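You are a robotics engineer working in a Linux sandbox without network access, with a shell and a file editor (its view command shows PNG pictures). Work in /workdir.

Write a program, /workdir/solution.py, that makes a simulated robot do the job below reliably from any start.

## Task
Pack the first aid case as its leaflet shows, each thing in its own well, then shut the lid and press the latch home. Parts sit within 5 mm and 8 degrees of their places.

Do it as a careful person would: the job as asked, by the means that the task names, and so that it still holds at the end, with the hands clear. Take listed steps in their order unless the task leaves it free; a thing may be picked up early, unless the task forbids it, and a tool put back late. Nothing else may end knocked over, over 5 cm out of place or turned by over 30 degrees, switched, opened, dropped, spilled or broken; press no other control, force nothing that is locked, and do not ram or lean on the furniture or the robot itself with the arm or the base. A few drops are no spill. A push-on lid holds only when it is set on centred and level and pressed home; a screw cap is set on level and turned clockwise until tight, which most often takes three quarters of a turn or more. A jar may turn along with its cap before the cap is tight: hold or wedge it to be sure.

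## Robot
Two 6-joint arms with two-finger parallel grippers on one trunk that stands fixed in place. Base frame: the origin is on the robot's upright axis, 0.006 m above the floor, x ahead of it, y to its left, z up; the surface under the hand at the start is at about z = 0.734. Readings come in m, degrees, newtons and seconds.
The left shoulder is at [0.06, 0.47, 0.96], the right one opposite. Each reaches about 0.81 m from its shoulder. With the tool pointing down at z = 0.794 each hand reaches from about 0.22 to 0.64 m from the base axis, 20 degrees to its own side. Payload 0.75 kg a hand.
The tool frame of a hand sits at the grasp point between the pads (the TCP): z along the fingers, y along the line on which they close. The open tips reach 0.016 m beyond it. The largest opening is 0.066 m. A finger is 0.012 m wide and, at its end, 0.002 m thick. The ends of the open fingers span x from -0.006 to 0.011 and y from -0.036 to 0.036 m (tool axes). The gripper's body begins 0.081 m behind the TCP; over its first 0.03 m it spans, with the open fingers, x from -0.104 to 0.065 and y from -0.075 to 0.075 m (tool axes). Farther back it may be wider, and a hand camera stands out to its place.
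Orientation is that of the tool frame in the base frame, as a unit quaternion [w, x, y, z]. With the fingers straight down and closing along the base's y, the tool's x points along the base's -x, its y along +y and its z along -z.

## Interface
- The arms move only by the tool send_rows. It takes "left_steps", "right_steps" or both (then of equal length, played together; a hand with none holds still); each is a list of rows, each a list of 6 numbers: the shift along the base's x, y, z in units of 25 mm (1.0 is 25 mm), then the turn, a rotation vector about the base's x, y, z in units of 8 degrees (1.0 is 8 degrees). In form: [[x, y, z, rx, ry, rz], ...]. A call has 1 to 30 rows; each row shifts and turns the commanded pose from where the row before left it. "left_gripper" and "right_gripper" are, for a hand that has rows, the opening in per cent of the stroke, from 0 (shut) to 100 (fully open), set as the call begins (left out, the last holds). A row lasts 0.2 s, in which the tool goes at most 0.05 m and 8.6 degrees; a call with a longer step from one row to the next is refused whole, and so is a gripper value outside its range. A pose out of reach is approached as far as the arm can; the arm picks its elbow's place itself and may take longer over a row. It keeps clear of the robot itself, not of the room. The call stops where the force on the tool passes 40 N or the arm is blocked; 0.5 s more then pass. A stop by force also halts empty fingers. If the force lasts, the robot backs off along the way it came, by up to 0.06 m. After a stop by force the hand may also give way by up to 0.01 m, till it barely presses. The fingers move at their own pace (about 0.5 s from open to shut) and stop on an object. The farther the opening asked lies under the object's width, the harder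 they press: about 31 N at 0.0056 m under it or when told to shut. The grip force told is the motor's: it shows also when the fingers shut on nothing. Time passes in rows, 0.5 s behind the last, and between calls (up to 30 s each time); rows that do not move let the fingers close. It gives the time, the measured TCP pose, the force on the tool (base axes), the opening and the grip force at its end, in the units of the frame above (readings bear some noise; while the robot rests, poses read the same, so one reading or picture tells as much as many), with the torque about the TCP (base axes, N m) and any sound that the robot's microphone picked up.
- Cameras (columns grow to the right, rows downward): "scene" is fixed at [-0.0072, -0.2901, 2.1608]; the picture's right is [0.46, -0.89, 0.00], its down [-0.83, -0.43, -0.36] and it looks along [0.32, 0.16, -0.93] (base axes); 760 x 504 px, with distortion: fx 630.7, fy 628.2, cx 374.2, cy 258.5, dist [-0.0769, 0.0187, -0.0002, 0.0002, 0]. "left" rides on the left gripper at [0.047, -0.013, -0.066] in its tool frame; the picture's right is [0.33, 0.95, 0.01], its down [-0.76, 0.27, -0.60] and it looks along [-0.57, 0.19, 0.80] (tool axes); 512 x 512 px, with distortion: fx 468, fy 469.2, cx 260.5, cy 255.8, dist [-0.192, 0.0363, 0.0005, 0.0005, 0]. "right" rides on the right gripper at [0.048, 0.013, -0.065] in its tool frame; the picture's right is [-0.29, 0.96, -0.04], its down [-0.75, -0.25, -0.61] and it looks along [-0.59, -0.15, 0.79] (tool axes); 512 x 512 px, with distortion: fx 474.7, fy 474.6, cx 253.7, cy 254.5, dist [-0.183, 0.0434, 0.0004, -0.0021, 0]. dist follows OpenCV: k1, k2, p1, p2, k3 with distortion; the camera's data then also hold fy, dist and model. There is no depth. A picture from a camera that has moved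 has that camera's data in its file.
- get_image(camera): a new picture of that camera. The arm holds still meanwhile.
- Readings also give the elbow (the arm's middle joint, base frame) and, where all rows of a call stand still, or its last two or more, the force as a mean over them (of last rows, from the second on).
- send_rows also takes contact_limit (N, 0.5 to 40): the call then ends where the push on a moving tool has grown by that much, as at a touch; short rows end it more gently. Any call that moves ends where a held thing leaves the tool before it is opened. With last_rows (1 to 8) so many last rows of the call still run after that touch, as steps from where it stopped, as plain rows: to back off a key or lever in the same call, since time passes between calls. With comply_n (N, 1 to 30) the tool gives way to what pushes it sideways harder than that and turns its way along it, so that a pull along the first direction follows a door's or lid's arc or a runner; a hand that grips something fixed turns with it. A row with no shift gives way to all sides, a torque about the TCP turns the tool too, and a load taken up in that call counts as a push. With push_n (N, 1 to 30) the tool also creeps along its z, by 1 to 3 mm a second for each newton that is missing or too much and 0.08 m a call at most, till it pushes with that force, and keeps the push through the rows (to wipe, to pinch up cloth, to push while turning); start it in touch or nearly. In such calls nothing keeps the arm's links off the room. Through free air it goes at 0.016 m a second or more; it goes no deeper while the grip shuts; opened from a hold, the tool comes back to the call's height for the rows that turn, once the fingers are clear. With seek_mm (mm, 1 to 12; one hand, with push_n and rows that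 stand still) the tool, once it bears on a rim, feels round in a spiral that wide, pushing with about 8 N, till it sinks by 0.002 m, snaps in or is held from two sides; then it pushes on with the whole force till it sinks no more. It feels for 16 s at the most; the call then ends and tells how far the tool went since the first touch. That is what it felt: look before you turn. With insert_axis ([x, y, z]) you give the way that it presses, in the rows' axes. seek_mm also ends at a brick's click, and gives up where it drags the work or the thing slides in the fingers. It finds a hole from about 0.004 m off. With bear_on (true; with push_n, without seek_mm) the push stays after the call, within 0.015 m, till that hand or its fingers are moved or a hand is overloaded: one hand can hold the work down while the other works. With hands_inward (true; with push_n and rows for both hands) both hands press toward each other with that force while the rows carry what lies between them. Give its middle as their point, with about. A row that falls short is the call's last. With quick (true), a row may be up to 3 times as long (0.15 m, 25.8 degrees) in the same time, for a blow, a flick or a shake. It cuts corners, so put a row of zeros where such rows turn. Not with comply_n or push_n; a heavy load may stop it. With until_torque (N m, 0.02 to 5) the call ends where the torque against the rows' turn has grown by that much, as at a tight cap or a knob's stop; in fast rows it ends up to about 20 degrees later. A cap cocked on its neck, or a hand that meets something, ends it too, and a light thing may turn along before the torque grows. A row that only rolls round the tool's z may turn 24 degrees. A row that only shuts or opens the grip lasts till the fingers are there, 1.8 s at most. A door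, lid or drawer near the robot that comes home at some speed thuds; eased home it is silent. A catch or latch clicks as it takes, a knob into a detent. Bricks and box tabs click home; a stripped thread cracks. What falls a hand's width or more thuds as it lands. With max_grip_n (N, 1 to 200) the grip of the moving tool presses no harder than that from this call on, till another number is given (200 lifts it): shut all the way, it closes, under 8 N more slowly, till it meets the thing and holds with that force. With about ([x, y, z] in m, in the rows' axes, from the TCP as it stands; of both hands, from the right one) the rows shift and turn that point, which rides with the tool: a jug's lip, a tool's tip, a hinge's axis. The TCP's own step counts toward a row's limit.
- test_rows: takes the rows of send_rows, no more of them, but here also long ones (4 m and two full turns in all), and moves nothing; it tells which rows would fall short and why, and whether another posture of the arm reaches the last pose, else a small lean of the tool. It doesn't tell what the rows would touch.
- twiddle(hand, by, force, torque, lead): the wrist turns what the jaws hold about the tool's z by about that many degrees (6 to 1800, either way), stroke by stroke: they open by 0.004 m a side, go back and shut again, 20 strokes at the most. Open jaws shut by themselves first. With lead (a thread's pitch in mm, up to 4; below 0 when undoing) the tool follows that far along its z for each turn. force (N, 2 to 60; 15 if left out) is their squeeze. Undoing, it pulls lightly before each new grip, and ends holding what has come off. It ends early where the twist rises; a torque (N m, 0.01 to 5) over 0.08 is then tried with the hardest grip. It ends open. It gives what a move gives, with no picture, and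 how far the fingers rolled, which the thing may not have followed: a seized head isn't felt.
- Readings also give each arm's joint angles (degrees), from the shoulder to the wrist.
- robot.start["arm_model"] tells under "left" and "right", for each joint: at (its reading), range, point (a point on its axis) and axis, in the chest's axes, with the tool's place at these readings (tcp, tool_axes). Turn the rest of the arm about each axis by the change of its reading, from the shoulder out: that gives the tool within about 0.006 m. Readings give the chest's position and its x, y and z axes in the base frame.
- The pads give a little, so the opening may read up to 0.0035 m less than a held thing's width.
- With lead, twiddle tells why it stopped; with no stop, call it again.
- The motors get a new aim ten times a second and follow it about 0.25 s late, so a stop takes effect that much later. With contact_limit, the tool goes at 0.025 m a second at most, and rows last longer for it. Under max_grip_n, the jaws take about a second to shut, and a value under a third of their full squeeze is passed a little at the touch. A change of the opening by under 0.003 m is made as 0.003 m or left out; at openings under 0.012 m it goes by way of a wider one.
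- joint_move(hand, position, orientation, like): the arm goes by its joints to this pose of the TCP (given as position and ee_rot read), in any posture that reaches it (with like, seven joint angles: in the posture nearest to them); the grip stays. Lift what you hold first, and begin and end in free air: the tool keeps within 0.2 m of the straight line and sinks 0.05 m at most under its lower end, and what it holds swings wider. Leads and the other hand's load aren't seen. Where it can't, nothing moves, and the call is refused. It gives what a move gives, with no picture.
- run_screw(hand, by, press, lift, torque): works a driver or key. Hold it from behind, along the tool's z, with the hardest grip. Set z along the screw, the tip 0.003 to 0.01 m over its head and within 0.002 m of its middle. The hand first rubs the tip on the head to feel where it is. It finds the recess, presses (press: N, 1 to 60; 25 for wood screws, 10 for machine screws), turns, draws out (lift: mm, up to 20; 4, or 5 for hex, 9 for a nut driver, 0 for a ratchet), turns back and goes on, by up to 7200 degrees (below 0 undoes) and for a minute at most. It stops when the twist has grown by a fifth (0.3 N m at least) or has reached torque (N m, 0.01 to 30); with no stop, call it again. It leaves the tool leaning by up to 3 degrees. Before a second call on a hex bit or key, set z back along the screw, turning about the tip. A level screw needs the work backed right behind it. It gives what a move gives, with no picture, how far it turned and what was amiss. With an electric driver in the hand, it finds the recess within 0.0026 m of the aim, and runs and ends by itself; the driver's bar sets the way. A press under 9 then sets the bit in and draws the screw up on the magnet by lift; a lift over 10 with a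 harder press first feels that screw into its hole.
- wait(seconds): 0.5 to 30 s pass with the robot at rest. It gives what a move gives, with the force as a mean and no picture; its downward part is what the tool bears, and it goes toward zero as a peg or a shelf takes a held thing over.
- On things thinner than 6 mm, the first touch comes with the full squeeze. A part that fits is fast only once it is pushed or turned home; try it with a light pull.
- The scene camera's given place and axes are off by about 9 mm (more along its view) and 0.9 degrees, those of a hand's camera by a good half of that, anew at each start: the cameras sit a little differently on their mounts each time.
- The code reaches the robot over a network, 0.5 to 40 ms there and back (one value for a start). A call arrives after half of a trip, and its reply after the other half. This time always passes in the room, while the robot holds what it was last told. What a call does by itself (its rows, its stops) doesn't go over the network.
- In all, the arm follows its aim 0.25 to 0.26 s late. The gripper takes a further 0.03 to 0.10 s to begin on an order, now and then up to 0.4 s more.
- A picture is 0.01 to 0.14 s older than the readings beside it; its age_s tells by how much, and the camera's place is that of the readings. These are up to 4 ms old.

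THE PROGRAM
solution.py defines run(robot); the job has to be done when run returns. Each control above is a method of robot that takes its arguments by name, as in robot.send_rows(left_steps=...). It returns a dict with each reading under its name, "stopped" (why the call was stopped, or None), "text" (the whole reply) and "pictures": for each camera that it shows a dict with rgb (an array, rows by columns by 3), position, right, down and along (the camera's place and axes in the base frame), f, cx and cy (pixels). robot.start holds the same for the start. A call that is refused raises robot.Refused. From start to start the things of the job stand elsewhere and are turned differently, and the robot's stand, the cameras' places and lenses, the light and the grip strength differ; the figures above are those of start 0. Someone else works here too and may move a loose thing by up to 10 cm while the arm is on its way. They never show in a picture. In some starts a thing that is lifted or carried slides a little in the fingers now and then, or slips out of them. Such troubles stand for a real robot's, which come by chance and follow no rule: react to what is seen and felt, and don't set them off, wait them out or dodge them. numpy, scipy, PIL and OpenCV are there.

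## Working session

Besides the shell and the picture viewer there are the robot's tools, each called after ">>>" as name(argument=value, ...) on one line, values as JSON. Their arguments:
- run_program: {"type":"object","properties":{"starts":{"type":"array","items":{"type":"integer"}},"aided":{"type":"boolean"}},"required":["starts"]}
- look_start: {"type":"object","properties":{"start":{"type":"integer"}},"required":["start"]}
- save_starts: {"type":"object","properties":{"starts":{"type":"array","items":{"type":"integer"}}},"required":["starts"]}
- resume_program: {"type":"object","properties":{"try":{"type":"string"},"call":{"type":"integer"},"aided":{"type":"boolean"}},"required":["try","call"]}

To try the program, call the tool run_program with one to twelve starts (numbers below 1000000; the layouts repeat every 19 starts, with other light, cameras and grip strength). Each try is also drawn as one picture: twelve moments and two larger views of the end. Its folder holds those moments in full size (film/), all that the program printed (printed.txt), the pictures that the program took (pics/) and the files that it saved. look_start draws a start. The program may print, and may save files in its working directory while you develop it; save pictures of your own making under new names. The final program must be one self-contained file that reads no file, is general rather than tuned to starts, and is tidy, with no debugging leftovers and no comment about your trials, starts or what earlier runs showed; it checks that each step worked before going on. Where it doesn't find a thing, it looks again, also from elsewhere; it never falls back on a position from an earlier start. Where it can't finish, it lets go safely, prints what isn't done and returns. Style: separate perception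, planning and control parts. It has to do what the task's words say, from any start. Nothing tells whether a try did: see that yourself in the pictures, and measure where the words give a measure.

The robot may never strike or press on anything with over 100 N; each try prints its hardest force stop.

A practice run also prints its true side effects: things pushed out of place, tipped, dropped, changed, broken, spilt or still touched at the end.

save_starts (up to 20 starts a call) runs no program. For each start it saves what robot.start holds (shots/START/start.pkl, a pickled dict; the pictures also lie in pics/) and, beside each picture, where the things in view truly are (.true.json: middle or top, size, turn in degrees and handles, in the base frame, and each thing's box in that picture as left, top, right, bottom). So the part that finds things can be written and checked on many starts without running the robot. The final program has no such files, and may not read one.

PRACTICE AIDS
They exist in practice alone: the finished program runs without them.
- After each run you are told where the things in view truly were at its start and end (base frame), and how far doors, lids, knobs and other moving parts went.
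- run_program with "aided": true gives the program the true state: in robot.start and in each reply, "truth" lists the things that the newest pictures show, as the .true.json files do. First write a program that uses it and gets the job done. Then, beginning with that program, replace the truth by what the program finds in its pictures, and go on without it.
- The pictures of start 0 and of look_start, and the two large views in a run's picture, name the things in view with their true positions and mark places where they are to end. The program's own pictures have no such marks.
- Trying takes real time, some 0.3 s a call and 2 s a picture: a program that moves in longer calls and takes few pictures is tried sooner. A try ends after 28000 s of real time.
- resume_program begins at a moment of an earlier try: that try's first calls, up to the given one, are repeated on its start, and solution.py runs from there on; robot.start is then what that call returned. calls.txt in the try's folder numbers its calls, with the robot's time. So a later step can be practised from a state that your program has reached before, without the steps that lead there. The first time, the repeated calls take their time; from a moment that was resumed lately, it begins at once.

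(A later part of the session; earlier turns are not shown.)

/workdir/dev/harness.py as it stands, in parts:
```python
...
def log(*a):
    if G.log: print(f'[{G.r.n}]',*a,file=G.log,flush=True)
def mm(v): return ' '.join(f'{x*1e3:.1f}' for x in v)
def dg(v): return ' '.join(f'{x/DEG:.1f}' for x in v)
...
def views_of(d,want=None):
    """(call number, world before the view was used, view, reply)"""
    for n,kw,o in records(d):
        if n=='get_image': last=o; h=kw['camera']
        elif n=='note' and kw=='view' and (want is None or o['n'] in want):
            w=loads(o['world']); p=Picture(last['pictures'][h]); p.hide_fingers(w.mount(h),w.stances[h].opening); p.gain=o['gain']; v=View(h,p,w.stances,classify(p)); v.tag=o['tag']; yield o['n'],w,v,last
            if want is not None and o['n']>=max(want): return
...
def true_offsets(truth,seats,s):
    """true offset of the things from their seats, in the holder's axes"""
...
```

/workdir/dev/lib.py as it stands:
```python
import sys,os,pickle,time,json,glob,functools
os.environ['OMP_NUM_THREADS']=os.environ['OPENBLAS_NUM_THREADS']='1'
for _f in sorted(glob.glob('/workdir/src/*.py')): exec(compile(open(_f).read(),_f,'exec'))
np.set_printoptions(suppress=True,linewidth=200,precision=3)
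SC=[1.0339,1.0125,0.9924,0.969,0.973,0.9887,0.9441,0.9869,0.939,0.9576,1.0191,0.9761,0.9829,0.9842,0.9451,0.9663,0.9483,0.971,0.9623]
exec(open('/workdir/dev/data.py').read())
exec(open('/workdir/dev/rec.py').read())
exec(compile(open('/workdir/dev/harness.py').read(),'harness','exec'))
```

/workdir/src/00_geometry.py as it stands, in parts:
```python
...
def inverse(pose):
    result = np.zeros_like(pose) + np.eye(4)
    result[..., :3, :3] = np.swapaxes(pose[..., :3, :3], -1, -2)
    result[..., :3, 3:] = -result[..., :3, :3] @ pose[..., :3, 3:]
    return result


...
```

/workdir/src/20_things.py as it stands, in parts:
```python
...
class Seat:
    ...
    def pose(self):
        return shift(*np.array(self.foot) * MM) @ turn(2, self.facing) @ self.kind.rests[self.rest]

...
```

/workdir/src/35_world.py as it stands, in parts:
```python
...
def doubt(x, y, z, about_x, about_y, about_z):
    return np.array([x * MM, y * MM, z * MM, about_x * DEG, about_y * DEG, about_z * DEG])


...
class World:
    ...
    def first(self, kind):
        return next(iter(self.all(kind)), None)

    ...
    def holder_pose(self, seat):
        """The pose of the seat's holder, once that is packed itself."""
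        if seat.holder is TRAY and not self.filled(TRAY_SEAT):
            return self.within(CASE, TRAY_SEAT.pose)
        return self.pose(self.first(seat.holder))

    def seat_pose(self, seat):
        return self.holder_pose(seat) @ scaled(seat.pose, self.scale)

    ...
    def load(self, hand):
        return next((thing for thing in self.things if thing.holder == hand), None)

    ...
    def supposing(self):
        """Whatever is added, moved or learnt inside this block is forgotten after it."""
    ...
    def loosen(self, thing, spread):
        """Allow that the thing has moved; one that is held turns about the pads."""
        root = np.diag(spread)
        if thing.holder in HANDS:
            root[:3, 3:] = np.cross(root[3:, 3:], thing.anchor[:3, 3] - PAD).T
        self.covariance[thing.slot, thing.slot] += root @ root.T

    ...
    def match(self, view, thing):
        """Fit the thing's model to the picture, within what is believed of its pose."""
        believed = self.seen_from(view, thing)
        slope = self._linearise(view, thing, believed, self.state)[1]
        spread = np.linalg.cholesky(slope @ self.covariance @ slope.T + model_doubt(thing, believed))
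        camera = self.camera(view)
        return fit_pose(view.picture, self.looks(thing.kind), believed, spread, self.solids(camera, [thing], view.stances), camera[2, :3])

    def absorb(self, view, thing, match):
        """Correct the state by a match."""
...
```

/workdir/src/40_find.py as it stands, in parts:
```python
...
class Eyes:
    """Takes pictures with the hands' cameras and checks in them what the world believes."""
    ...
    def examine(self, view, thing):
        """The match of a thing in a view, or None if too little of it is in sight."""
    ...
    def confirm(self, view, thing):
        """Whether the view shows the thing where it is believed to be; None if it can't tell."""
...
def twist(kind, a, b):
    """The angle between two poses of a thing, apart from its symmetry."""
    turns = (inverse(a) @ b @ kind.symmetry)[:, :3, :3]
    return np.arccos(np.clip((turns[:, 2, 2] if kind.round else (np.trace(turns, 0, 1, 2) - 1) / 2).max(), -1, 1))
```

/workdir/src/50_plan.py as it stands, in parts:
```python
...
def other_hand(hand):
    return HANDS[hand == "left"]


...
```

```bash
cd /workdir && cat src/35_world.py | sed -n 1,280p
```

```text
@dataclass(eq=False)
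class Thing:
    kind: Kind
    slot: slice  # its six numbers in the world's state
    holder: object = None  # None on the table, else a hand or another thing
    anchor: np.ndarray = None  # pose in the holder, before the state's correction
    seat: Seat = None  # set once it is packed
    astray: bool = False  # it has to be looked for


@dataclass
class Stance:
    """What an arm reads: joint angles, the way each joint last moved, the gripper's opening."""
    q: np.ndarray
    sense: np.ndarray
    opening: float


@dataclass
class View:
    hand: str
    picture: Picture
    stances: dict
    classes: np.ndarray = None

    def cells(self, points):
        """Column and row in `classes` of points in the camera's frame."""
        cells = np.clip(self.picture.project(points) / 2 + 0.5, 0, self.picture.size // 2 - 1).astype(int)
        return cells[..., 0], cells[..., 1]


ARM_DOUBT = np.r_[np.array([1.5, 0.8, 0.8, 3.2, 1.5, 3.2]) * DEG,  # zero error of each joint
                  np.array([0.05, 0.05, 0.07, 0.15, 0.08, 0.15]) * DEG,  # its play
                  np.array([0.05, 0.05, 0.07, 0.12, 0.12, 0.15]) * DEG,  # its error of the moment
                  [4 * MM] * 3, [0.4 * DEG] * 3]  # the camera on its mount
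ZERO, PLAY, DRIFT, MOUNT = ({hand: slice(24 * h + 6 * k, 24 * h + 6 * k + 6) for h, hand in enumerate(HANDS)}
                            for k in range(4))
HEIGHT, SCALE = 48, 49


def doubt(x, y, z, about_x, about_y, about_z):
    return np.array([x * MM, y * MM, z * MM, about_x * DEG, about_y * DEG, about_z * DEG])


def read_tool(reply, hand):
    pose = shift(*reply[f"{hand}_position"])
    pose[:3, :3] = Rotation.from_quat(np.roll(reply[f"{hand}_ee_rot"], -1)).as_matrix()
    return pose


def read_camera(picture):
    pose = shift(*picture["position"])
    pose[:3, :3] = Rotation.from_matrix(np.array([picture[k] for k in ("right", "down", "along")]).T).as_matrix()
    return pose


def read_joints(reply, hand):
    """From the tool's pose, which is read more finely than the angles are."""
    return solve_joints(hand, read_tool(reply, hand))


class World:
    """A Kalman filter over the errors of arms and cameras, the table and the poses of all things."""

    def __init__(self, start):
        self.mounts = {hand: inverse(read_tool(start, hand)) @ read_camera(start["pictures"][hand]) for hand in HANDS}
        self.stances = {hand: Stance(read_joints(start, hand), np.zeros(6), start[f"{hand}_width"]) for hand in HANDS}
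        self.lenses = {hand: Picture(start["pictures"][hand]) for hand in HANDS}
        for hand, lens in self.lenses.items():
            border = cv2.erode(lens.valid.astype(np.uint8), np.ones((41, 41)), borderValue=0)
            lens.valid = (border > 0) & ~lens.fingers(self.mounts[hand], STROKE, 20)
        self.state = np.r_[np.zeros(48), 0.738, 0.98]
        self.covariance = np.diag(np.r_[ARM_DOUBT, ARM_DOUBT, 0.012, 0.04] ** 2)
        self.things = []
        self.lid, self.latch = 110 * DEG, 70 * DEG
        self.desk = shift(0.57, 0.02) @ turn(2, 4 * DEG)  # the middle of the table, at first with its walls as near as may be
        self.leaflet = None  # shape and pose
        self.ghosts = []  # shapes and poses of what may still be where it was
        self.gripped = set()  # the kinds of things that have been in the jaws
        self.unknown = 0.3  # how tall the things on the table may be that are not found yet

    @property
    def table(self):
        return self.state[HEIGHT]

    @property
    def scale(self):
        return self.state[SCALE]

    def all(self, kind):
        return [thing for thing in self.things if thing.kind is kind]

    def first(self, kind):
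        return next(iter(self.all(kind)), None)

    def looks(self, kind):
        return kind.dented if kind.dented and kind in self.gripped else kind.shape

    def zero(self, hand):
        return self.state[ZERO[hand]]

    def joints(self, hand, state=None, stances=None):
        state, stance = self.state if state is None else state, (stances or self.stances)[hand]
        return stance.q + state[..., ZERO[hand]] - stance.sense * state[..., PLAY[hand]] + state[..., DRIFT[hand]]

    def tool(self, hand, state=None, stances=None):
        return tool_pose(hand, self.joints(hand, state, stances))

    def mount(self, hand, state=None):
        return self.mounts[hand] @ to_pose((self.state if state is None else state)[..., MOUNT[hand]])

    def camera(self, view, state=None):
        return self.tool(view.hand, state, view.stances) @ self.mount(view.hand, state)

    def pose(self, thing, state=None, stances=None):
        state = self.state if state is None else state
        frame, stretch = self._holder_frame(thing.holder, state, stances)
        place = shift(*np.moveaxis(thing.anchor[:3, 3] * stretch, -1, 0))
        return frame @ place @ to_pose(state[..., thing.slot]) @ scaled(thing.anchor, 0)

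    def _holder_frame(self, holder, state, stances):
        """The holder's pose, and how an offset from it grows with the size of the things."""
        growth = state[..., SCALE, None] - 1
        if holder is None:
            return shift(z=state[..., HEIGHT]), 1 + growth * Z
        if holder in HANDS:
            return self.tool(holder, state, stances), 1 + 0 * growth
        return self.pose(holder, state, stances), 1 + growth

    def within(self, kind, pose):
        """A pose in the model of the case or the tray, taken to the base frame."""
        return self.pose(self.first(kind)) @ scaled(pose, self.scale)

    def holder_pose(self, seat):
        """The pose of the seat's holder, once that is packed itself."""
        if seat.holder is TRAY and not self.filled(TRAY_SEAT):
            return self.within(CASE, TRAY_SEAT.pose)
        return self.pose(self.first(seat.holder))

    def seat_pose(self, seat):
        return self.holder_pose(seat) @ scaled(seat.pose, self.scale)

    def filled(self, seat):
        return any(thing.seat is seat for thing in self.things)

    def contents(self, holder):
        direct = [thing for thing in self.things if thing.holder is holder]
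        return direct + [inner for thing in direct for inner in self.contents(thing)]

    def load(self, hand):
        return next((thing for thing in self.things if thing.holder == hand), None)

    def in_hand(self, thing):
        return inverse(self.tool(thing.holder)) @ self.pose(thing)

    def points(self, thing, pose=None, most=150):
        return carry(self.pose(thing) if pose is None else pose, thin_out(thing.kind.shape.skin, most) * self.scale)

    def covers(self):
        """Shape and pose of the lid and of the latch."""
        if not self.first(CASE):
            return []
        return [(LID, self.within(CASE, lid_pose(self.lid))), (LATCH.shape, self.within(CASE, latch_pose(self.lid, self.latch)))]

    def solids(self, camera, without=(), stances=None):
        """All that can hide a thing from a camera, as shapes with poses in it, in model units."""
        stances = stances or self.stances
        placed = [(thing.kind.shape, self.pose(thing, None, stances)) for thing in self.things if thing not in without]
        placed += [(hand_shape(stances[hand].opening, self.scale), self.tool(hand, None, stances)) for hand in HANDS]
        placed += [] if self.first(LATCH) else self.covers()[1:]
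        return [(shape, scaled(inverse(camera) @ pose, 1 / self.scale)) for shape, pose in placed]

    def add(self, kind, pose, spread, holder=None):
        count = len(self.state)
        thing = Thing(kind, slice(count, count + 6))
        self.state, self.covariance = np.pad(self.state, (0, 6)), np.pad(self.covariance, (0, 6))
        self.things.append(thing)
        self.put(thing, pose, spread, holder)
        return thing

    @contextmanager
    def supposing(self):
        """Whatever is added, moved or learnt inside this block is forgotten after it."""
        before = self.state.copy(), self.covariance.copy(), list(self.things), self.lid, self.latch
        fields = [dict(vars(thing)) for thing in self.things]
        try:
            yield
        finally:
            self.state, self.covariance, self.things, self.lid, self.latch = before
            for thing, values in zip(self.things, fields):
                vars(thing).update(values)

    def uncertainty(self, quantity):
        """The covariance of something that depends on the state."""
        values = quantity(self.state + 1e-5 * np.eye(len(self.state) + 1)[:, 1:])
        slope = (values[1:] - values[0]) / 1e-5
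        return slope.T @ self.covariance @ slope

    def missing(self):
        kinds = [CASE] + [seat.kind for seat in SEATS]
        for thing in self.things:
            kinds.remove(thing.kind)
        return kinds

    def put(self, thing, pose, spread, holder=None):
        """Believe afresh that the thing is at this pose; `spread` is along the holder's axes."""
        frame, stretch = self._holder_frame(holder, self.state, None)
        thing.holder, thing.anchor = holder, inverse(frame) @ pose
        thing.anchor[:3, 3] /= stretch
        self._fade(thing.slot, 0.0, np.zeros(6))
        self.loosen(thing, spread)

    def loosen(self, thing, spread):
        """Allow that the thing has moved; one that is held turns about the pads."""
        root = np.diag(spread)
        if thing.holder in HANDS:
            root[:3, 3:] = np.cross(root[3:, 3:], thing.anchor[:3, 3] - PAD).T
        self.covariance[thing.slot, thing.slot] += root @ root.T

    def _fade(self, slot, kept, spread):
        self.state[slot] *= kept
        self.covariance[slot] *= kept
        self.covariance[:, slot] *= kept
        self.covariance[slot, slot] += np.diag((1 - kept ** 2) * spread ** 2)

    def move(self, hand, q, opening):
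        """Take in new readings of an arm."""
        before = self.stances[hand]
        change = q - before.q
        self.stances = {**self.stances, hand: Stance(q, np.clip(before.sense + change / (0.2 * DEG), -1, 1), opening)}
        self.forget_drift(hand, np.exp(-np.linalg.norm(change) / (25 * DEG)))

    def forget_drift(self, hand, kept=0.0):
        self._fade(DRIFT[hand], kept, ARM_DOUBT[12:18])

    def seen_from(self, view, thing, state=None):
        """The thing's pose in the camera, in the units of its model."""
        state = self.state if state is None else state
        return scaled(inverse(self.camera(view, state)) @ self.pose(thing, state, view.stances), 1 / state[..., SCALE])

    def _linearise(self, view, thing, about, state):
        nudged = state + 1e-5 * np.eye(len(state) + 1)[:, 1:]
        steps = to_step(inverse(about) @ self.seen_from(view, thing, nudged))
        return steps[0], (steps[1:] - steps[0]).T / 1e-5

    def match(self, view, thing):
        """Fit the thing's model to the picture, within what is believed of its pose."""
        believed = self.seen_from(view, thing)
        slope = self._linearise(view, thing, believed, self.state)[1]
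        spread = np.linalg.cholesky(slope @ self.covariance @ slope.T + model_doubt(thing, believed))
        camera = self.camera(view)
        return fit_pose(view.picture, self.looks(thing.kind), believed, spread, self.solids(camera, [thing], view.stances), camera[2, :3])

    def absorb(self, view, thing, match):
        """Correct the state by a match."""
        damping = np.linalg.inv(np.eye(6) + match.normal @ model_doubt(thing, match.about))
        normal, pull, state = damping @ match.normal, damping @ match.pull, self.state
        for _ in range(3):
            step, slope = self._linearise(view, thing, match.about, state)
            lever = self.covariance @ slope.T
            gain = lever @ np.linalg.inv(np.eye(6) + normal @ slope @ lever)
            state = self.state + gain @ (pull - normal @ (step + slope @ (self.state - state)))
        shrink = gain @ normal @ lever.T
        self.state, self.covariance = state, self.covariance - (shrink + shrink.T) / 2


def model_doubt(thing, pose):
    """How far a fit at this pose in a camera may err.

    A squeezed roll seems nearer or farther than it is, and seen end on it hardly tells how it leans.
    """
    covariance = np.diag(doubt(0.25, 0.25, 0.25, 0.08, 0.08, 0.08) ** 2)
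    if thing.kind.soft and thing.holder in HANDS:
        eye = inverse(pose)[:3, 3]
        for error in (np.r_[0.05 * eye, 0, 0, 0], np.r_[0, 0, 0, 8 * DEG * np.cross(Z, unit(eye))]):
            covariance += np.outer(error, error)
        covariance += np.diag(doubt(6, 6, 0, 8, 8, 0) ** 2) * np.exp(-(np.hypot(*eye[:2]) / 0.024) ** 2)
    return covariance
```

```bash
cd /workdir && cat > dev/t_true.py <<'E'
exec(open('/workdir/dev/lib.py').read())
d=sys.argv[1]; seat=SEATS[int(sys.argv[2])]
for n,w,v,rep in views_of(d,[int(a) for a in sys.argv[3:]]):
    t=w.load('left') or w.load('right') or w.first(seat.kind); H=inverse(w.holder_pose(seat))
    print(n,v.hand,true_offsets(rep['truth'],[seat],int(d.split('start')[1])),'believed',mm((H@w.pose(t)-H@w.seat_pose(seat))[:3,3]),dg([twist(t.kind,w.pose(t),w.seat_pose(seat))]))
E
python3 dev/t_true.py 044_start218 9 540 543 545 547 555; sed -n '/^def twist/,/^def /p;/^def offset/,/^def /p' src/*.py | head -40
```

```text
540 left ['tray 0,-6,53/3!'] believed -0.5 -4.8 55.6 0.3
543 left ['tray 0,-2,32/4!'] believed -0.2 -0.1 35.2 0.2
545 right ['tray 0,-2,32/4!'] believed -0.3 0.3 35.4 0.5
547 left ['tray 3,-1,14/3!'] believed 1.6 1.0 19.1 0.4
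555 left ['tray 5,-1,7/7!'] believed 0.0 0.0 0.0 0.0
def offset(kind, a, b):
    """About how far a thing's outer parts move between two poses, apart from its symmetry."""
    return np.linalg.norm(a[:3, 3] - b[:3, 3]) + twist(kind, a, b) * kind.shape.reach


def twist(kind, a, b):
def twist(kind, a, b):
    """The angle between two poses of a thing, apart from its symmetry."""
    turns = (inverse(a) @ b @ kind.symmetry)[:, :3, :3]
    return np.arccos(np.clip((turns[:, 2, 2] if kind.round else (np.trace(turns, 0, 1, 2) - 1) / 2).max(), -1, 1))


# ==================================================================================================
# Planning
# ==================================================================================================

FAR = 0.022  # clearances beyond this count as all the same
BIG = 3000
ROOM = (Shape().block((-BIG, BIG), (-BIG, BIG), (-BIG, 0)).block((345, BIG), (-BIG, BIG), (-BIG, BIG))
        .block((-BIG, BIG), (-BIG, -595), (-BIG, BIG)).block((-120, 350), (610, BIG), (0, 25))
        .block((130, 350), (610, BIG), (0, 220)))  # the table, its two walls, the next bench with its gear
STAND = Shape().block((-400, 185), (-600, 600), (0, 835)).block((-60, 60), (-60, 60), (0, 2200))
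HAND = Shape().block((-106, 75), (-76, 76), (-215, -60)).block((-30, 33), (-62, 62), (-60, 16))
PALM_SPHERES = spheres_in(PALM, 11 * MM) + [0, 0, 0, 2 * MM]
LIMB_SPHERES = {link: spheres_in(shape, 40 * MM) for link, shape in LIMBS.items()}


def other_hand(hand):
```

```bash
cd /workdir && cat src/55_tasks.py
```

```text
PICK_PLAY = 12 * MM  # how much wider than a thing the jaws open around it
CASE_SPAN = 0.13  # from the case's middle to where it bears on the table
SET_DOWN, SKEWED, SLIDE, HOPELESS = 4.0, 7.0, 7.0, 30.0  # costs, against about 1 for an easy hold


@dataclass
class Move:
    """One pick and place."""
    thing: Thing
    hand: str
    grip: np.ndarray  # the tool's pose in the thing's frame
    held: np.ndarray  # the same once the jaws have squared the thing up
    width: float
    goal: object  # a seat, or a pose on the table
    cost: float
    nudged: tuple = ()  # neighbours that the fingers may push aside


def risk(cost):
    """One hard move is worse than several fairly easy ones."""
    return cost + cost ** 2 / 12


def tool_choices(grasps, symmetry, poses):
    """Pose number, grasp number, tool pose and awkwardness of every hold that points downward."""
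    frames = poses[:, None] @ symmetry
    rise, cant = (frames[..., 2, :3] @ grasps.poses[:, :3, axis].T for axis in (2, 1))
    index = pose, twin, grasp = np.nonzero((rise < -0.15) & (np.abs(cant) < 0.4))
    return pose, grasp, frames[pose, twin] @ grasps.poses[grasp], 10 * cant[index] ** 2 + 1 + rise[index]


class Options:
    """All ways for the hands to hold a thing at some poses; clearances are checked on demand."""

    def __init__(self, motion, obstacles, kind, grasps, hands, poses, costs, plays):
        self.motion, self.obstacles, self.kind, self.poses = motion, obstacles, kind, poses
        pose, grasp, tool, cost = tool_choices(grasps, kind.symmetry, poses)
        parts = []
        for hand in hands:
            wrist = tool[:, :3, 3] - WRIST * tool[:, :3, 2]
            k = np.flatnonzero(np.linalg.norm(wrist - SHOULDER[hand], axis=1) < 0.605)
            q, raised = solve_joints(hand, tool[k]), solve_joints(hand, shift(z=0.045) @ tool[k])
            glance = np.arccos(-tool[k, 2, :3] @ motion.world.mount(hand)[:3, 2])
            total = (np.maximum(motion.strain(hand, q), motion.strain(hand, raised)) + 0.8 * glance ** 2
                     + cost[k] + costs[pose[k]] + grasps.costs[grasp[k]] / 2)
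            good = np.isfinite(total) & (np.abs(raised - q).max(1) < 40 * DEG)
            parts.append((k[good], np.full(good.sum(), HANDS.index(hand)), q[good], total[good]))
        k, self.hand, self.q, self.cost = (np.concatenate(column) for column in zip(*parts))
        self.pose, self.tool, self.width = pose[k], tool[k], grasps.widths[grasp[k]]
        self.hold, self.holds = 2 * grasp[k] + self.hand, 2 * len(grasps.poses)
        self.opening = np.minimum(self.width + plays[self.pose], STROKE)
        self.checked = np.zeros(len(k), bool)

    def check(self, ranking, count=300):
        """Add the cost of clearance to the best-ranked options that lack it."""
        waiting = np.flatnonzero(~self.checked & np.isfinite(ranking))
        picks = waiting[np.argsort(ranking[waiting])[:count + self.checked.sum() // 4]]
        for hand, opening in set(zip(self.hand[picks], self.opening[picks])):
            part = picks[(self.hand[picks] == hand) & (self.opening[picks] == opening)]
            body = Body(self.motion.world, HANDS[hand], opening)
            self.cost[part] += tightness(self.obstacles.clearance(body, self.q[part]))
        self.checked[picks] = True

    def straddle(self, among, pose):
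        """Strike off those of these options whose open fingers would come down on the thing at a pose."""
        tips = np.reshape([finger_points(side, STROKE, np.arange(-40, 17, 8)) for side in (-1, 1)], (-1, 3))
        tips, blocks = carry(inverse(pose) @ self.tool[among], tips), self.kind.shape.blocks
        gap = block_distance(tips[:, :, None] - blocks[:, :3], blocks[:, 3:]).min((1, 2), initial=1)
        self.cost[among] += np.where(gap > 5 * MM, 0, np.inf)

    def usable(self, k):
        """Is there a way out with the thing? If not, the option is struck off."""
        world = self.motion.world
        load = carry(inverse(self.tool[k]) @ self.poses[self.pose[k]], thin_out(self.kind.shape.skin, 150) * world.scale)
        if self.motion.way_out(Body(world, HANDS[self.hand[k]], self.width[k], load), self.obstacles, self.tool[k]) is None:
            self.cost[k] = np.inf
        return np.isfinite(self.cost[k])

    def cheapest(self, among=True):
        for _ in range(60):
            ranking = np.where(among, self.cost, np.inf)
            if not np.isfinite(ranking).any():
                break
            k = ranking.argmin()
            if not self.checked[k]:
                self.check(ranking)
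            elif self.usable(k):
                return k
        return None

    def chain(self, starts, goals):
        """First pick, first place and cost of the cheapest moves from one of the starts to a goal."""
        for _ in range(80):
            table = np.full((len(self.poses), self.holds), np.inf)
            np.minimum.at(table, (self.pose, self.hold), self.cost)
            come, come_holding = self._spread(table, starts)
            go, go_holding = self._spread(table, goals)
            picking = come[self.pose] + self.cost + go_holding[self.hold]
            placing = come_holding[self.hold] + self.cost + go[self.pose]
            ranking = np.minimum(picking, placing)
            if not np.isfinite(ranking).any():
                break
            if not self.checked[ranking < ranking.min() + 1e-6].all():
                self.check(ranking)
                continue
            pick = np.where(starts[self.pose], picking, np.inf).argmin()
            place = np.where((self.hold == self.hold[pick]) & ~starts[self.pose], placing, np.inf).argmin()
            if self.usable(pick) and self.usable(place):
                return pick, place, picking[pick]
        return None

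    @staticmethod
    def _spread(table, ends):
        """Least cost between the ends and each pose, and between them and each hold."""
        poses = np.where(ends, 0, np.inf)
        for _ in range(3):
            holds = (poses[:, None] + table).min(0)
            poses = np.minimum(poses, (holds + table).min(1) + SET_DOWN)
        return poses, (poses[:, None] + table).min(0)


class PackingPlanner:
    """Decides which hand takes which thing how, and where it puts it."""

    def __init__(self, world, motion):
        self.world, self.motion = world, motion

    def options(self, kind, obstacles, poses, costs=0.0, plays=PICK_PLAY):
        grasps = Grasps(scaled(kind.grasps.poses, self.world.scale), kind.grasps.widths * self.world.scale, kind.grasps.costs)
        blank = np.zeros(len(poses))
        return Options(self.motion, obstacles, kind, grasps, HANDS, np.array(poses), costs + blank, plays + blank)

    def releases(self, goal):
        """The poses at which a thing may be let go for a goal, with their costs and plays."""
        if not isinstance(goal, Seat):
            poses = goal.reshape(-1, 4, 4)
            return poses, np.zeros(len(poses)), np.full(len(poses), PICK_PLAY)
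        poses, costs = goal.releases()
        return self.world.holder_pose(goal) @ scaled(poses, self.world.scale), costs, np.full(len(costs), goal.kind.release)

    def spots(self, thing, obstacles, rests, margin=0.012):
        """Free poses for a thing on the table, within reach of either hand or of both."""
        world, kind = self.world, thing.kind
        grid = np.mgrid[-0.31:0.2:0.015, -0.55:0.5:0.015, 0:1].reshape(3, -1).T
        places = carry(shift(z=world.table) @ world.desk, grid)
        low, high = (obstacles.room(places + height * Z) for height in (0.02, 0.11))
        low = np.minimum(low, DESK[0] + grid[:, 0] + 0.01) - np.sort(kind.shape.half)[1]
        free = np.where(low > margin, np.minimum(low, 0.06) / 0.06 + np.minimum(high, 0.12) / 0.24, -np.inf)
        spans = [np.linalg.norm((places - SHOULDER[hand])[:, :2], axis=1) for hand in HANDS]
        left, right = (np.maximum(np.abs(span - 0.42) - 0.12, 0) ** 2 / 0.12 ** 2 for span in spans)
        chosen = []
        for stretch, count in ((left + right, 5), (left + 0.04 * right, 2), (right + 0.04 * left, 2)):
            for _ in range(count):
                chosen.append(places[np.argmax(free - stretch)])
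                free[np.linalg.norm(places - chosen[-1], axis=1) < 0.05] = -np.inf
        poses = []
        for rest in rests:
            turns = [0] if kind.round and rest[2, 2] > 0.5 else range(0, 360 if kind is TRAY else 180, 30)
            poses += [shift(*place) @ turn(2, a * DEG) @ scaled(rest, world.scale) for place in chosen for a in turns]
        points = world.points(thing, np.array(poses), 40)
        on_desk = np.all(np.abs(carry(inverse(world.desk), points)[..., :2]) < DESK - 0.015, (1, 2))
        return np.array(poses)[on_desk & (obstacles.room(points).min(1) > margin)]

    def skews(self, thing):
        """Poses into which the closing jaws would turn a thing that they can't meet squarely."""
        kind, here = thing.kind, self.world.pose(thing)
        upright, top = abs(here[2, 2]) > 0.7, shift(z=kind.shape.half[2] - 0.01)
        if kind is TRAY or (kind.round and upright):
            return []
        return [shift(*here[:3, 3]) @ turn(2, spin * DEG) @ scaled(here, 0) @ top @ turn(1, lean * DEG) @ inverse(top)
                for spin in (0, -25, 25) for lean in (0, -22, 22)[:1 + 2 * upright]][1:]

    def _move(self, thing, skews, stops, goals, seat=None, nudged=()):
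        """The first move of the best chain, by way of any stops, to one of the goals."""
        poses, costs, plays = goals
        here = self.world.pose(thing)
        role = np.repeat(range(4), (1, len(skews), len(stops), len(poses)))
        options = self.options(thing.kind, Obstacles.around(self.world, [thing, *nudged]), [here, *skews, *stops, *poses],
                               np.r_[np.where(role == 1, SKEWED, 0)[role < 3], costs],
                               np.r_[np.where(role == 1, STROKE, PICK_PLAY)[role < 3], plays])
        options.straddle(role[options.pose] == 1, here)
        found = options.chain(role < 2, role == 3)
        if found is None:
            return None
        pick, place, cost = found
        start, end = options.pose[[pick, place]]
        return Move(thing, HANDS[options.hand[pick]], *inverse(options.poses[[0, start]]) @ options.tool[pick],
                    options.width[pick], seat if seat and role[end] == 3 else options.poses[end], cost, nudged)

    def towards(self, thing, seat, nudged=()):
        """The next move that brings a thing nearer to its seat, or None."""
        move = self._move(thing, [], [], self.releases(seat), seat, nudged)
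        for rests, enough in ((thing.kind.rests[:1], 12), (thing.kind.rests, HOPELESS))[:2 - thing.kind.soft]:
            if move and move.cost < enough:
                break
            stops = self.spots(thing, Obstacles.around(self.world, [thing]), rests)
            move = self._move(thing, self.skews(thing), stops, self.releases(seat), seat, nudged) or move
        return move

    def aside(self, thing, reserved):
        """A move of a thing to a spot away from the reserved shapes, where it can be taken up again."""
        obstacles = Obstacles.around(self.world, [thing], extra=reserved)
        poses = self.spots(thing, obstacles, thing.kind.rests[:1], 0.033)
        if not len(poses):
            return None
        later, costs = self.options(thing.kind, obstacles, poses), np.full(len(poses), np.inf)
        later.check(later.cost + self.motion.random.uniform(0, 3, len(later.cost)), 3000)
        far = int(self.world.pose(self.world.first(CASE))[1, 3] > 0)
        np.minimum.at(costs, later.pose[later.checked], (later.cost + (later.hand == far))[later.checked])
        return self._move(thing, self.skews(thing), [], (poses, costs, np.full(len(poses), PICK_PLAY)))

    def pairs(self):
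        """The empty seats of the leaflet's first unfinished step, each with the things that fit it."""
        world = self.world
        step = next(step for step in STEPS if not all(world.filled(seat) for seat in step))
        return {seat: [thing for thing in world.all(seat.kind) if not thing.seat] for seat in step if not world.filled(seat)}

    def packing_move(self):
        for seat, things in self.pairs().items():
            moves = [move for thing in things if (move := self.towards(thing, seat))]
            if moves:
                return min(moves, key=lambda move: move.cost)
        return None

    def freeing_move(self):
        """A move that frees a hemmed-in thing from its neighbour, or None."""
        world = self.world
        for seat, things in self.pairs().items():
            for thing in things:
                gaps = {other: np.linalg.norm(world.points(thing)[:, None] - world.points(other), axis=-1).min()
                        for other in world.things if other is not thing and other.kind is not CASE and not other.seat}
                near = sorted(gaps, key=gaps.get)[:3]
                for count, other in enumerate(near, 1):
                    move = self.towards(thing, seat, near[:count])
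                    if move:
                        reserved = [(HAND, world.pose(thing) @ move.grip, 1)]
                        move = self.aside(other, reserved) or (move if gaps[other] < 0.02 else None)
                    if move:
                        return move
        return None

    def placing(self, thing, width, goal):
        """Where to let go of a held thing, given how it sits in the hand; None if it can't be done."""
        grasp = Grasps(inverse(self.world.in_hand(thing))[None], np.array([width]), np.zeros(1))
        options = Options(self.motion, Obstacles.around(self.world), thing.kind, grasp, [thing.holder], *self.releases(goal))
        k = options.cheapest()
        return None if k is None else options.tool[k] @ self.world.in_hand(thing)


class CasePlanner:
    """Decides whether the case should be slid to where its wells and the things are easier to reach."""

    def __init__(self, world, packing, closing):
        self.world, self.packing, self.closing = world, packing, closing
        self.wrists, self.facing = {}, None

    def _wrists(self, seat):
        """Places of the wrist in the case's frame from which a seat can be filled, with their costs."""
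        if seat not in self.wrists:
            world, grasps = self.world, seat.kind.grasps
            grasps = Grasps(scaled(grasps.poses, world.scale), grasps.widths * world.scale, grasps.costs)
            poses, costs, _ = self.packing.releases(seat)
            placed = [(CASE.shape, world.within(CASE, np.eye(4)))] + world.covers()
            placed += [(other.kind.shape, world.seat_pose(other)) for other in SEATS[:SEATS.index(seat)]]
            obstacles = Obstacles([(shape, pose, world.scale) for shape, pose in placed])
            _, grasp, tool, _ = tool_choices(grasps, seat.kind.symmetry, np.array(seat.kind.rests[:1]))
            picking = np.full(len(grasps.poses), np.inf)
            np.minimum.at(picking, grasp, (np.arccos(np.minimum(-tool[:, 2, 2], 1)) / (45 * DEG)) ** 4)
            pose, grasp, tool, cost = tool_choices(grasps, seat.kind.symmetry, poses)
            cost = cost + costs[pose] + grasps.costs[grasp] + picking[grasp]
            some = np.argsort(cost + self.packing.motion.random.uniform(0, 25, len(cost)))[:7000]
            tool, cost, widths = tool[some], cost[some], grasps.widths[grasp[some]]
            for width in np.unique(widths):
                body = Body(world, "left", width + seat.kind.release, limbs=False)
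                cost[widths == width] += tightness(obstacles.clearance(body, tool[widths == width, None]))
            order = np.argsort(cost)[:np.isfinite(cost).sum()]
            wrists = (inverse(placed[0][1]) @ tool[order] @ shift(z=-WRIST))[:, :3, 3]
            keep = np.unique(np.round(wrists / 0.02), axis=0, return_index=True)[1]
            self.wrists[seat] = wrists[keep], cost[order][keep]
        return self.wrists[seat]

    @staticmethod
    def _reaching_costs(hand, poses, wrists, costs):
        """With the case at each of the poses, the cost of the best place for the wrist that is in reach."""
        span = np.linalg.norm(carry(poses, wrists) + 0.03 * Z - SHOULDER[hand], axis=-1)
        return (costs + np.exp(np.minimum(span - 0.588, 0.1) / 0.008)).min(1, initial=HOPELESS)

    def _placing_costs(self, thing, seat, poses):
        """Roughly what it would cost to fill a seat with the case at each of the poses."""
        best = np.full(len(poses), HOPELESS)
        for hand in HANDS:
            fetch = np.linalg.norm((self.world.pose(thing)[:3, 3] - SHOULDER[hand])[:2])
            best = np.minimum(best, self._reaching_costs(hand, poses, *self._wrists(seat)) + SET_DOWN * np.clip((fetch - 0.62) / 0.1, 0, 1))
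        return best

    def _closing_costs(self, poses):
        """Roughly what it would cost to hold the lid down and press the latch."""
        ways = unit(self.packing.motion.random.normal(size=(400, 3)))

        def touching(hand, point, push):
            good = ways[(ways @ push > 0.4) & (ways[:, 2] < 0)]
            return self._reaching_costs(hand, poses, point - (WRIST + TIP[2]) * good, 6 * (1 - good @ unit(push - 0.5 * Z)))

        return np.min([touching(hand, 0.09 * Z - 0.13 * Y, Y) + touching(other_hand(hand), 0.12 * Z, -Z) for hand in HANDS], 0)

    def _picking_costs(self, thing, gone, bulk, shifts):
        """What it would cost to take up a thing after each of the case's shifts."""
        world, skews = self.world, self.packing.skews(thing)
        options = self.packing.options(thing.kind, Obstacles.around(world, gone), [world.pose(thing), *skews],
                                       np.r_[0, [SKEWED] * len(skews)])
        options.check(options.cost, 1500)
        order = np.argsort(options.cost)
        order = order[options.checked[order] & np.isfinite(options.cost[order])]
        order = order[np.sort(np.unique(np.round(options.q[order] / (15 * DEG)), axis=0, return_index=True)[1])]
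        best = np.full(len(shifts), HOPELESS)
        for k in np.r_[order[:20], thin_out(order[20:], 40)]:
            hand, worse = HANDS[options.hand[k]], best > options.cost[k] + 0.5
            gap = bulk.clearance(Body(world, hand, options.opening[k]), inverse(shifts[worse, None]) @ link_frames(hand, options.q[k]))
            best[worse] = np.minimum(best[worse], options.cost[k] + tightness(gap - 4 * MM))
        return best

    def _shapes(self):
        world = self.world
        return [(shape, pose, world.scale) for shape, pose in [(CASE_BULK, world.within(CASE, np.eye(4)))] + world.covers()]

    def _ways(self):
        """Slides that keep the case on the table and off the walls, with their costs; the first is none."""
        world, here = self.world, self.world.within(CASE, np.eye(4))
        self.facing = heading(here[:3, 0]) if self.facing is None else self.facing
        dx, dy, spin = np.c_[np.zeros(3), np.mgrid[-0.22:0.09:0.02, -0.24:0.25:0.02, -24:25:12].reshape(3, -1)]
        spin = np.r_[0, wrap(self.facing + spin[1:] * DEG - heading(here[:3, 0]))]
        steps = np.c_[np.c_[dx, dy, 0 * dx] @ here[:3, :3], 0 * dx, 0 * dx, spin]
        ways = here @ to_pose(np.linspace(0, 1, 7)[:, None] * steps[:, None]) @ inverse(here)
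        outline = np.vstack([carry(pose, thin_out(shape.skin, 60) * scale) for shape, pose, scale in self._shapes()])
        fixed = Obstacles.around(world, world.things)
        free = [k for k, way in enumerate(ways) if np.linalg.norm(steps[k]) > 0.015 and self._prying(steps[k], np.zeros(3)) < 1
                and fixed.room(carry(way[2::2], outline)).min() > 0.025
                and carry(inverse(world.desk) @ way[-1], outline[:60])[:, 0].min() > 0.02 - DESK[0]]
        return ways[[0] + free], np.r_[0, (SLIDE + 15 * np.hypot(dx, dy) + 0.06 * np.abs(spin) / DEG)[free]]

    def _estimates(self, ways, urgent):
        """Roughly what packing would cost after each slide, and which things must first make room."""
        world, blocking, helps = self.world, {}, not urgent or LID in urgent
        bulk, goals = Obstacles(self._shapes()), ways[:, -1] @ world.within(CASE, np.eye(4))
        total = risk(self._closing_costs(goals) / 2)
        gone = [thing for thing in world.things if thing.kind is CASE or thing.seat]
        for seat in (seat for seat in SEATS if not world.filled(seat)):
            thing = next(thing for thing in world.all(seat.kind) if thing not in gone)
            gone.append(thing)
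            points = world.points(thing, most=30)
            gaps = np.array([bulk.distances(carry(inverse(way), points)).min((1, 2)) for way in ways])
            picking = self._picking_costs(thing, gone + world.all(seat.kind), bulk, ways[:, -1])
            picking[(gaps < np.minimum(gaps[:, :1] - 3 * MM, [0.012] * 6 + [0.03])).any(1)] = np.inf
            clearing = picking[0] + SET_DOWN if picking[0] < HOPELESS else np.inf
            blocking[thing], picking = picking > clearing, np.minimum(picking, clearing)
            placing = self._placing_costs(thing, seat, goals)
            total = total + risk(np.minimum(picking + placing, np.maximum(picking, HOPELESS)))
            helps = helps | ((seat in urgent) & (np.maximum(picking, placing) < HOPELESS))
        return np.where(helps, total, np.inf), blocking

    def _rehearse(self, way, blockers, urgent, limit):
        """The cost of all work that is left, planned in full, and the moves that make the slide."""
        world, case, moves = self.world, self.world.first(CASE), []
        reserved = [(shape, step @ pose, scale) for shape, pose, scale in self._shapes() for step in way[2::2]]
        for thing in blockers + [case] * (not np.allclose(way[-1], np.eye(4))):
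            moves.append(self._slide(case, way[::3] @ world.pose(case)) if thing is case else self.packing.aside(thing, reserved))
            if not moves[-1]:
                return np.inf, []
            world.put(thing, moves[-1].goal, np.zeros(6))
        closing = self.closing.cost()
        if (closing == np.inf) if LID in urgent else (urgent and not self.packing.packing_move()):
            return np.inf, []
        total = sum(risk(move.cost) for move in moves) + risk(min(closing, HOPELESS / 2))
        for seat in SEATS:
            if total < limit and not world.filled(seat):
                alike = [thing for thing in world.all(seat.kind) if not thing.seat]
                move = next(filter(None, (self.packing.towards(thing, seat, alike) for thing in alike)), None)
                thing, total = (move.thing, total + risk(move.cost)) if move else (alike[0], total + risk(HOPELESS))
                world.put(thing, world.seat_pose(seat), np.zeros(6), world.first(seat.holder))
                thing.seat = seat
        return total, moves

    def moves(self, urgent=()):
        """Moves that clear the way and slide the case; none if it is best left where it is.

        One of the urgent seats, or the lid if that is named, must be within reach afterwards.
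        """
        ways, efforts = self._ways()
        estimates, blocking = self._estimates(ways, urgent)
        corners = carry(ways[:, -1] @ self.world.within(CASE, np.eye(4)), np.array([0.13 * X, -0.13 * X]))
        least, best = np.inf, []
        for attempt in range(25):
            k = (estimates + efforts).argmin()
            if estimates[k] == np.inf or (attempt >= 6 and least < estimates[k] + 10 * attempt):
                break
            with self.world.supposing():
                blockers = [thing for thing in blocking if blocking[thing][k]]
                cost, moves = self._rehearse(ways[k], blockers, urgent, least - efforts[k])
            if cost + efforts[k] < least:
                least, best = cost + efforts[k], moves
            similar = np.linalg.norm(corners - corners[k], axis=-1).max(1) < 0.035 + 0.02 * (cost == np.inf)
            estimates[1:][similar[1:]] = estimates[k] = np.inf
        return best

    def _prying(self, step, holds):
        """How hard the case's friction twists the jaws at holds in its frame; at 1 they are about to give."""
        lever = CASE_SPAN ** 2 * step[5] - np.cross(holds, step[:3])[..., 2]
        weight = 1 + np.mean([self.world.filled(seat) for seat in SEATS])
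        return weight * np.abs(lever) / np.linalg.norm([*step[:2], CASE_SPAN * step[5]]) / 0.095

    def _slide(self, case, poses):
        """The hold by which one hand can slide the case through the poses."""
        options = self.packing.options(CASE, Obstacles.around(self.world), poses)
        options.check(np.where(options.pose == 0, options.cost, np.inf), 2000)
        options.obstacles = Obstacles.around(self.world, [thing for thing in self.world.things if thing is case or thing.seat])
        options.check(options.cost, 2000)
        table = np.full((len(poses), options.holds), np.inf)
        table[options.pose, options.hold] = options.cost
        prying = self._prying(to_step(inverse(poses[0]) @ poses[-1]), (inverse(poses[0]) @ options.tool)[:, :3, 3])
        ranking = np.where((options.pose == 0) & (prying < 1.05), table.sum(0)[options.hold] + 2 * prying ** 2, np.inf)
        if not np.isfinite(ranking).any():
            return None
        k = ranking.argmin()
        grip = inverse(poses[0]) @ options.tool[k]
        return Move(case, HANDS[options.hand[k]], grip, grip, options.width[k], poses[-1], ranking[k])
```

```bash
cd /workdir && cat > dev/t_wit.py <<'E'
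exec(open('/workdir/dev/lib.py').read())
import re
for d in sys.argv[1:]:
    want=[int(m[1]) for l in open(f'runs/{d}/log.txt') if (m:=re.match(r'\[(\d+)\] PIC . measure_load witness',l))]
    cnt=0
    for n,w,v,rep in views_of(d,want):
        t=w.load(other_hand(v.hand)); E=Eyes(None,w)
        if t.kind.soft: continue
        E.confirm(v,w.first(CASE)); cnt+=1
        seat=min([s for s in SEATS if s.kind is t.kind],key=lambda s:np.linalg.norm((w.seat_pose(s)-w.pose(t))[:2,3])); out=[]
        for sp in (0*SLIPPED,doubt(2,1,2,3,5,3)):
            with w.supposing():
                w.loosen(t,sp); m=E.examine(v,t)
                if m is None: break
                w.absorb(v,t,m); H=inverse(w.holder_pose(seat)); out.append((m.score,f'{m.score:.2f}/{m.surprise:.1f} '+mm((H@w.pose(t)-H@w.seat_pose(seat))[:3,3])+'/'+dg([twist(t.kind,w.pose(t),w.seat_pose(seat))])))
        if len(out)==2 and out[1][0]>1.1*out[0][0]: print(d,n,true_offsets(rep['truth'],[seat],int(d.split('start')[1]))[0],'|',out[0][1],'|',out[1][1],flush=True)
    print(d,cnt,flush=True)
E
(python3 dev/t_wit.py 044_start218 044_start205 044_start206 044_start207 044_start208 044_start213 > tmp/a.txt 2>&1 &  python3 dev/t_wit.py 043_start200 043_start201 043_start202 043_start203 043_start204 043_start199 > tmp/b.txt 2>&1; wait); cat tmp/a.txt tmp/b.txt | head -50
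```

```text
044_start218 545 tray 0,-2,32/4! | 0.31/4.4 -0.1 -0.1 36.2/0.7 | 0.50/1.4 -0.5 -2.8 33.0/4.5
044_start218 3
044_start205 4
044_start206 4
044_start207 1
044_start208 3
044_start213 5
043_start200 468 tray -1,-3,36/5! | 0.43/2.1 -0.6 -1.7 33.2/0.4 | 0.67/1.8 -2.5 -1.2 36.0/4.7
043_start200 5
043_start201 473 tray 1,-0,34/3! | 0.53/4.8 -0.8 1.2 35.1/1.1 | 0.69/1.1 -0.2 1.4 34.9/2.4
043_start201 2
043_start202 551 tray -2,1,29/3! | 0.18/3.1 -1.0 0.8 35.4/2.2 | 0.66/3.4 -0.3 1.2 30.3/2.9
043_start202 1
043_start203 4
043_start204 245 yello -2,-3,42/12! | 0.23/3.8 2.0 0.2 41.7/2.5 | 0.74/3.6 -3.4 -2.2 40.9/11.6
043_start204 261 yello -1,-6,41/4! | 0.27/7.5 -0.7 -0.3 39.3/3.7 | 0.74/2.8 -2.1 -5.6 40.4/4.7
043_start204 8
043_start199 2
```

```bash
cd /workdir && sed -e 's/measure_load witness/measure_load inspect_load/; s/w.load(other_hand(v.hand))/w.load(v.hand)/; s/for sp in (0\*SLIPPED/for sp in (doubt(0.7, 0.2, 0.7, 0.4, 1.5, 0.4)/; s/if len(out)==2 and out\[1\]\[0\]>1.1\*out\[0\]\[0\]/if len(out)==2 and (out[1][0]>1.1*out[0][0] or t.kind is TRAY and d[-1] in "802")/' dev/t_wit.py > dev/t_wit2.py
(python3 dev/t_wit2.py 044_start218 044_start205 044_start206 044_start207 > tmp/a.txt 2>&1 &  python3 dev/t_wit2.py 043_start200 043_start201 043_start202 043_start204  > tmp/b.txt 2>&1; wait); cat tmp/a.txt tmp/b.txt | head -50
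```

```text
044_start218 511 tray 220,-176,-21/61! | 0.44/1.2 220.5 -174.0 -19.6/118.2 | 0.44/0.5 220.4 -174.0 -19.7/118.0
044_start218 536 tray -0,-5,51/3! | 0.58/1.7 -0.7 -1.9 54.1/2.1 | 0.60/1.9 1.2 -1.3 53.3/6.0
044_start218 538 tray -2,-5,50/5! | 0.62/2.1 -2.1 -4.2 52.6/2.5 | 0.60/1.5 -0.3 -2.1 53.0/4.4
044_start218 540 tray 0,-6,53/3! | 0.53/0.9 -0.6 -4.3 56.4/0.5 | 0.57/1.5 0.6 -3.2 56.9/4.6
044_start218 543 tray 0,-2,32/4! | 0.60/0.7 -0.3 0.3 35.5/0.5 | 0.63/2.3 2.4 1.3 34.4/6.9
044_start218 25
044_start205 266 yello 5,2,57/9! | 0.57/3.7 4.7 -3.9 61.2/0.7 | 0.67/3.7 4.0 2.1 56.0/8.5
044_start205 268 yello 3,5,52/13! | 0.61/1.1 2.7 -1.3 56.0/2.1 | 0.70/3.7 1.9 5.1 51.8/11.7
044_start205 21
044_start206 487 anti -6,4,99/9! | 0.27/3.5 -8.6 5.0 99.9/4.9 | 0.54/1.7 -5.3 4.6 100.2/8.6
044_start206 24
044_start207 120 white 11,-1,74/3! | 0.47/0.3 9.4 -3.1 73.6/3.5 | 0.55/1.6 10.0 -0.1 74.5/2.5
044_start207 123 white 3,1,39/4! | 0.39/0.2 1.6 -1.7 39.2/3.8 | 0.48/1.7 2.3 1.3 40.1/2.1
044_start207 149 purpl -4,-14,56/9! | 0.51/2.9 -6.1 -14.7 54.8/7.3 | 0.72/1.2 -4.9 -13.5 56.3/10.3
044_start207 6
043_start200 463 tray -1,-6,58/6! | 0.67/2.9 0.4 -5.1 55.3/0.5 | 0.69/1.8 0.4 -4.5 53.9/1.3
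043_start200 466 tray -1,-3,37/5! | 0.68/1.8 0.1 -1.9 32.9/0.1 | 0.63/1.9 2.2 -1.7 30.6/4.1
043_start200 19
043_start201 414 sali -0,-0,41/1! | 0.44/0.6 0.4 0.3 41.9/0.6 | 0.49/0.2 0.4 0.3 41.8/0.7
043_start201 19
043_start202 119 tray 408,-114,-32/61! | 0.47/2.0 409.0 -110.1 -31.7/60.4 | 0.47/2.4 411.5 -112.0 -36.1/61.4
043_start202 121 tray 409,-114,-33/61! | 0.57/3.8 409.5 -109.3 -30.0/61.2 | 0.61/1.8 410.1 -108.8 -30.2/61.4
043_start202 123 tray 410,-115,-34/61! | 0.63/1.7 410.5 -111.0 -31.6/61.1 | 0.63/2.1 412.1 -110.1 -34.8/61.2
043_start202 542 tray 0,-3,49/2! | 0.21/2.7 1.4 -3.5 56.6/2.1 | 0.34/2.3 1.3 -5.7 54.3/5.9
043_start202 544 tray -0,-5,48/0! | 0.23/2.6 0.2 -4.8 55.6/2.9 | 0.34/2.6 0.2 -2.5 54.0/3.5
043_start202 546 tray 2,-3,49/3! | 0.22/0.8 3.5 -2.9 56.8/0.3 | 0.33/2.6 1.7 -0.9 53.2/1.0
043_start202 549 tray -1,0,30/3! | 0.20/0.6 -0.5 0.4 37.2/0.7 | 0.38/2.6 -1.1 -2.2 34.4/6.2
043_start202 23
043_start204 236 yello 4,-7,64/10! | 0.34/2.4 6.5 -2.1 66.3/2.5 | 0.44/4.8 8.9 -5.2 58.1/1.9
043_start204 238 yello 3,-8,64/12! | 0.38/2.7 7.2 -4.9 64.4/2.6 | 0.55/2.6 9.5 -3.1 62.6/5.1
043_start204 256 yello 3,-11,68/4! | 0.49/2.4 4.3 -3.9 65.0/0.9 | 0.73/2.8 3.5 -10.5 65.8/4.0
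043_start204 259 yello -1,-6,41/4! | 0.48/1.2 0.1 0.1 38.1/0.4 | 0.73/2.3 -0.7 -5.7 39.2/4.3
043_start204 429 sali -12,5,99/3! | 0.58/2.3 -13.5 6.4 99.9/1.0 | 0.70/1.4 -11.5 6.1 99.3/2.5
043_start204 433 sali 1,-2,43/2! | 0.70/3.0 0.4 -0.7 42.3/0.9 | 0.86/1.5 1.9 -1.0 41.9/2.3
043_start204 491 tray 5,-6,50/4! | 0.15/1.4 1.9 -3.6 59.5/1.8 | 0.42/2.5 2.5 -3.2 57.9/8.1
043_start204 522 tray 212,210,-37/21! | 0.62/3.1 213.4 211.2 -31.1/158.5 | 0.71/1.9 213.0 211.6 -33.5/158.0
043_start204 524 tray 216,209,-37/22! | 0.60/1.4 216.6 209.2 -31.9/158.3 | 0.69/1.3 216.6 209.5 -33.8/157.5
043_start204 29
```

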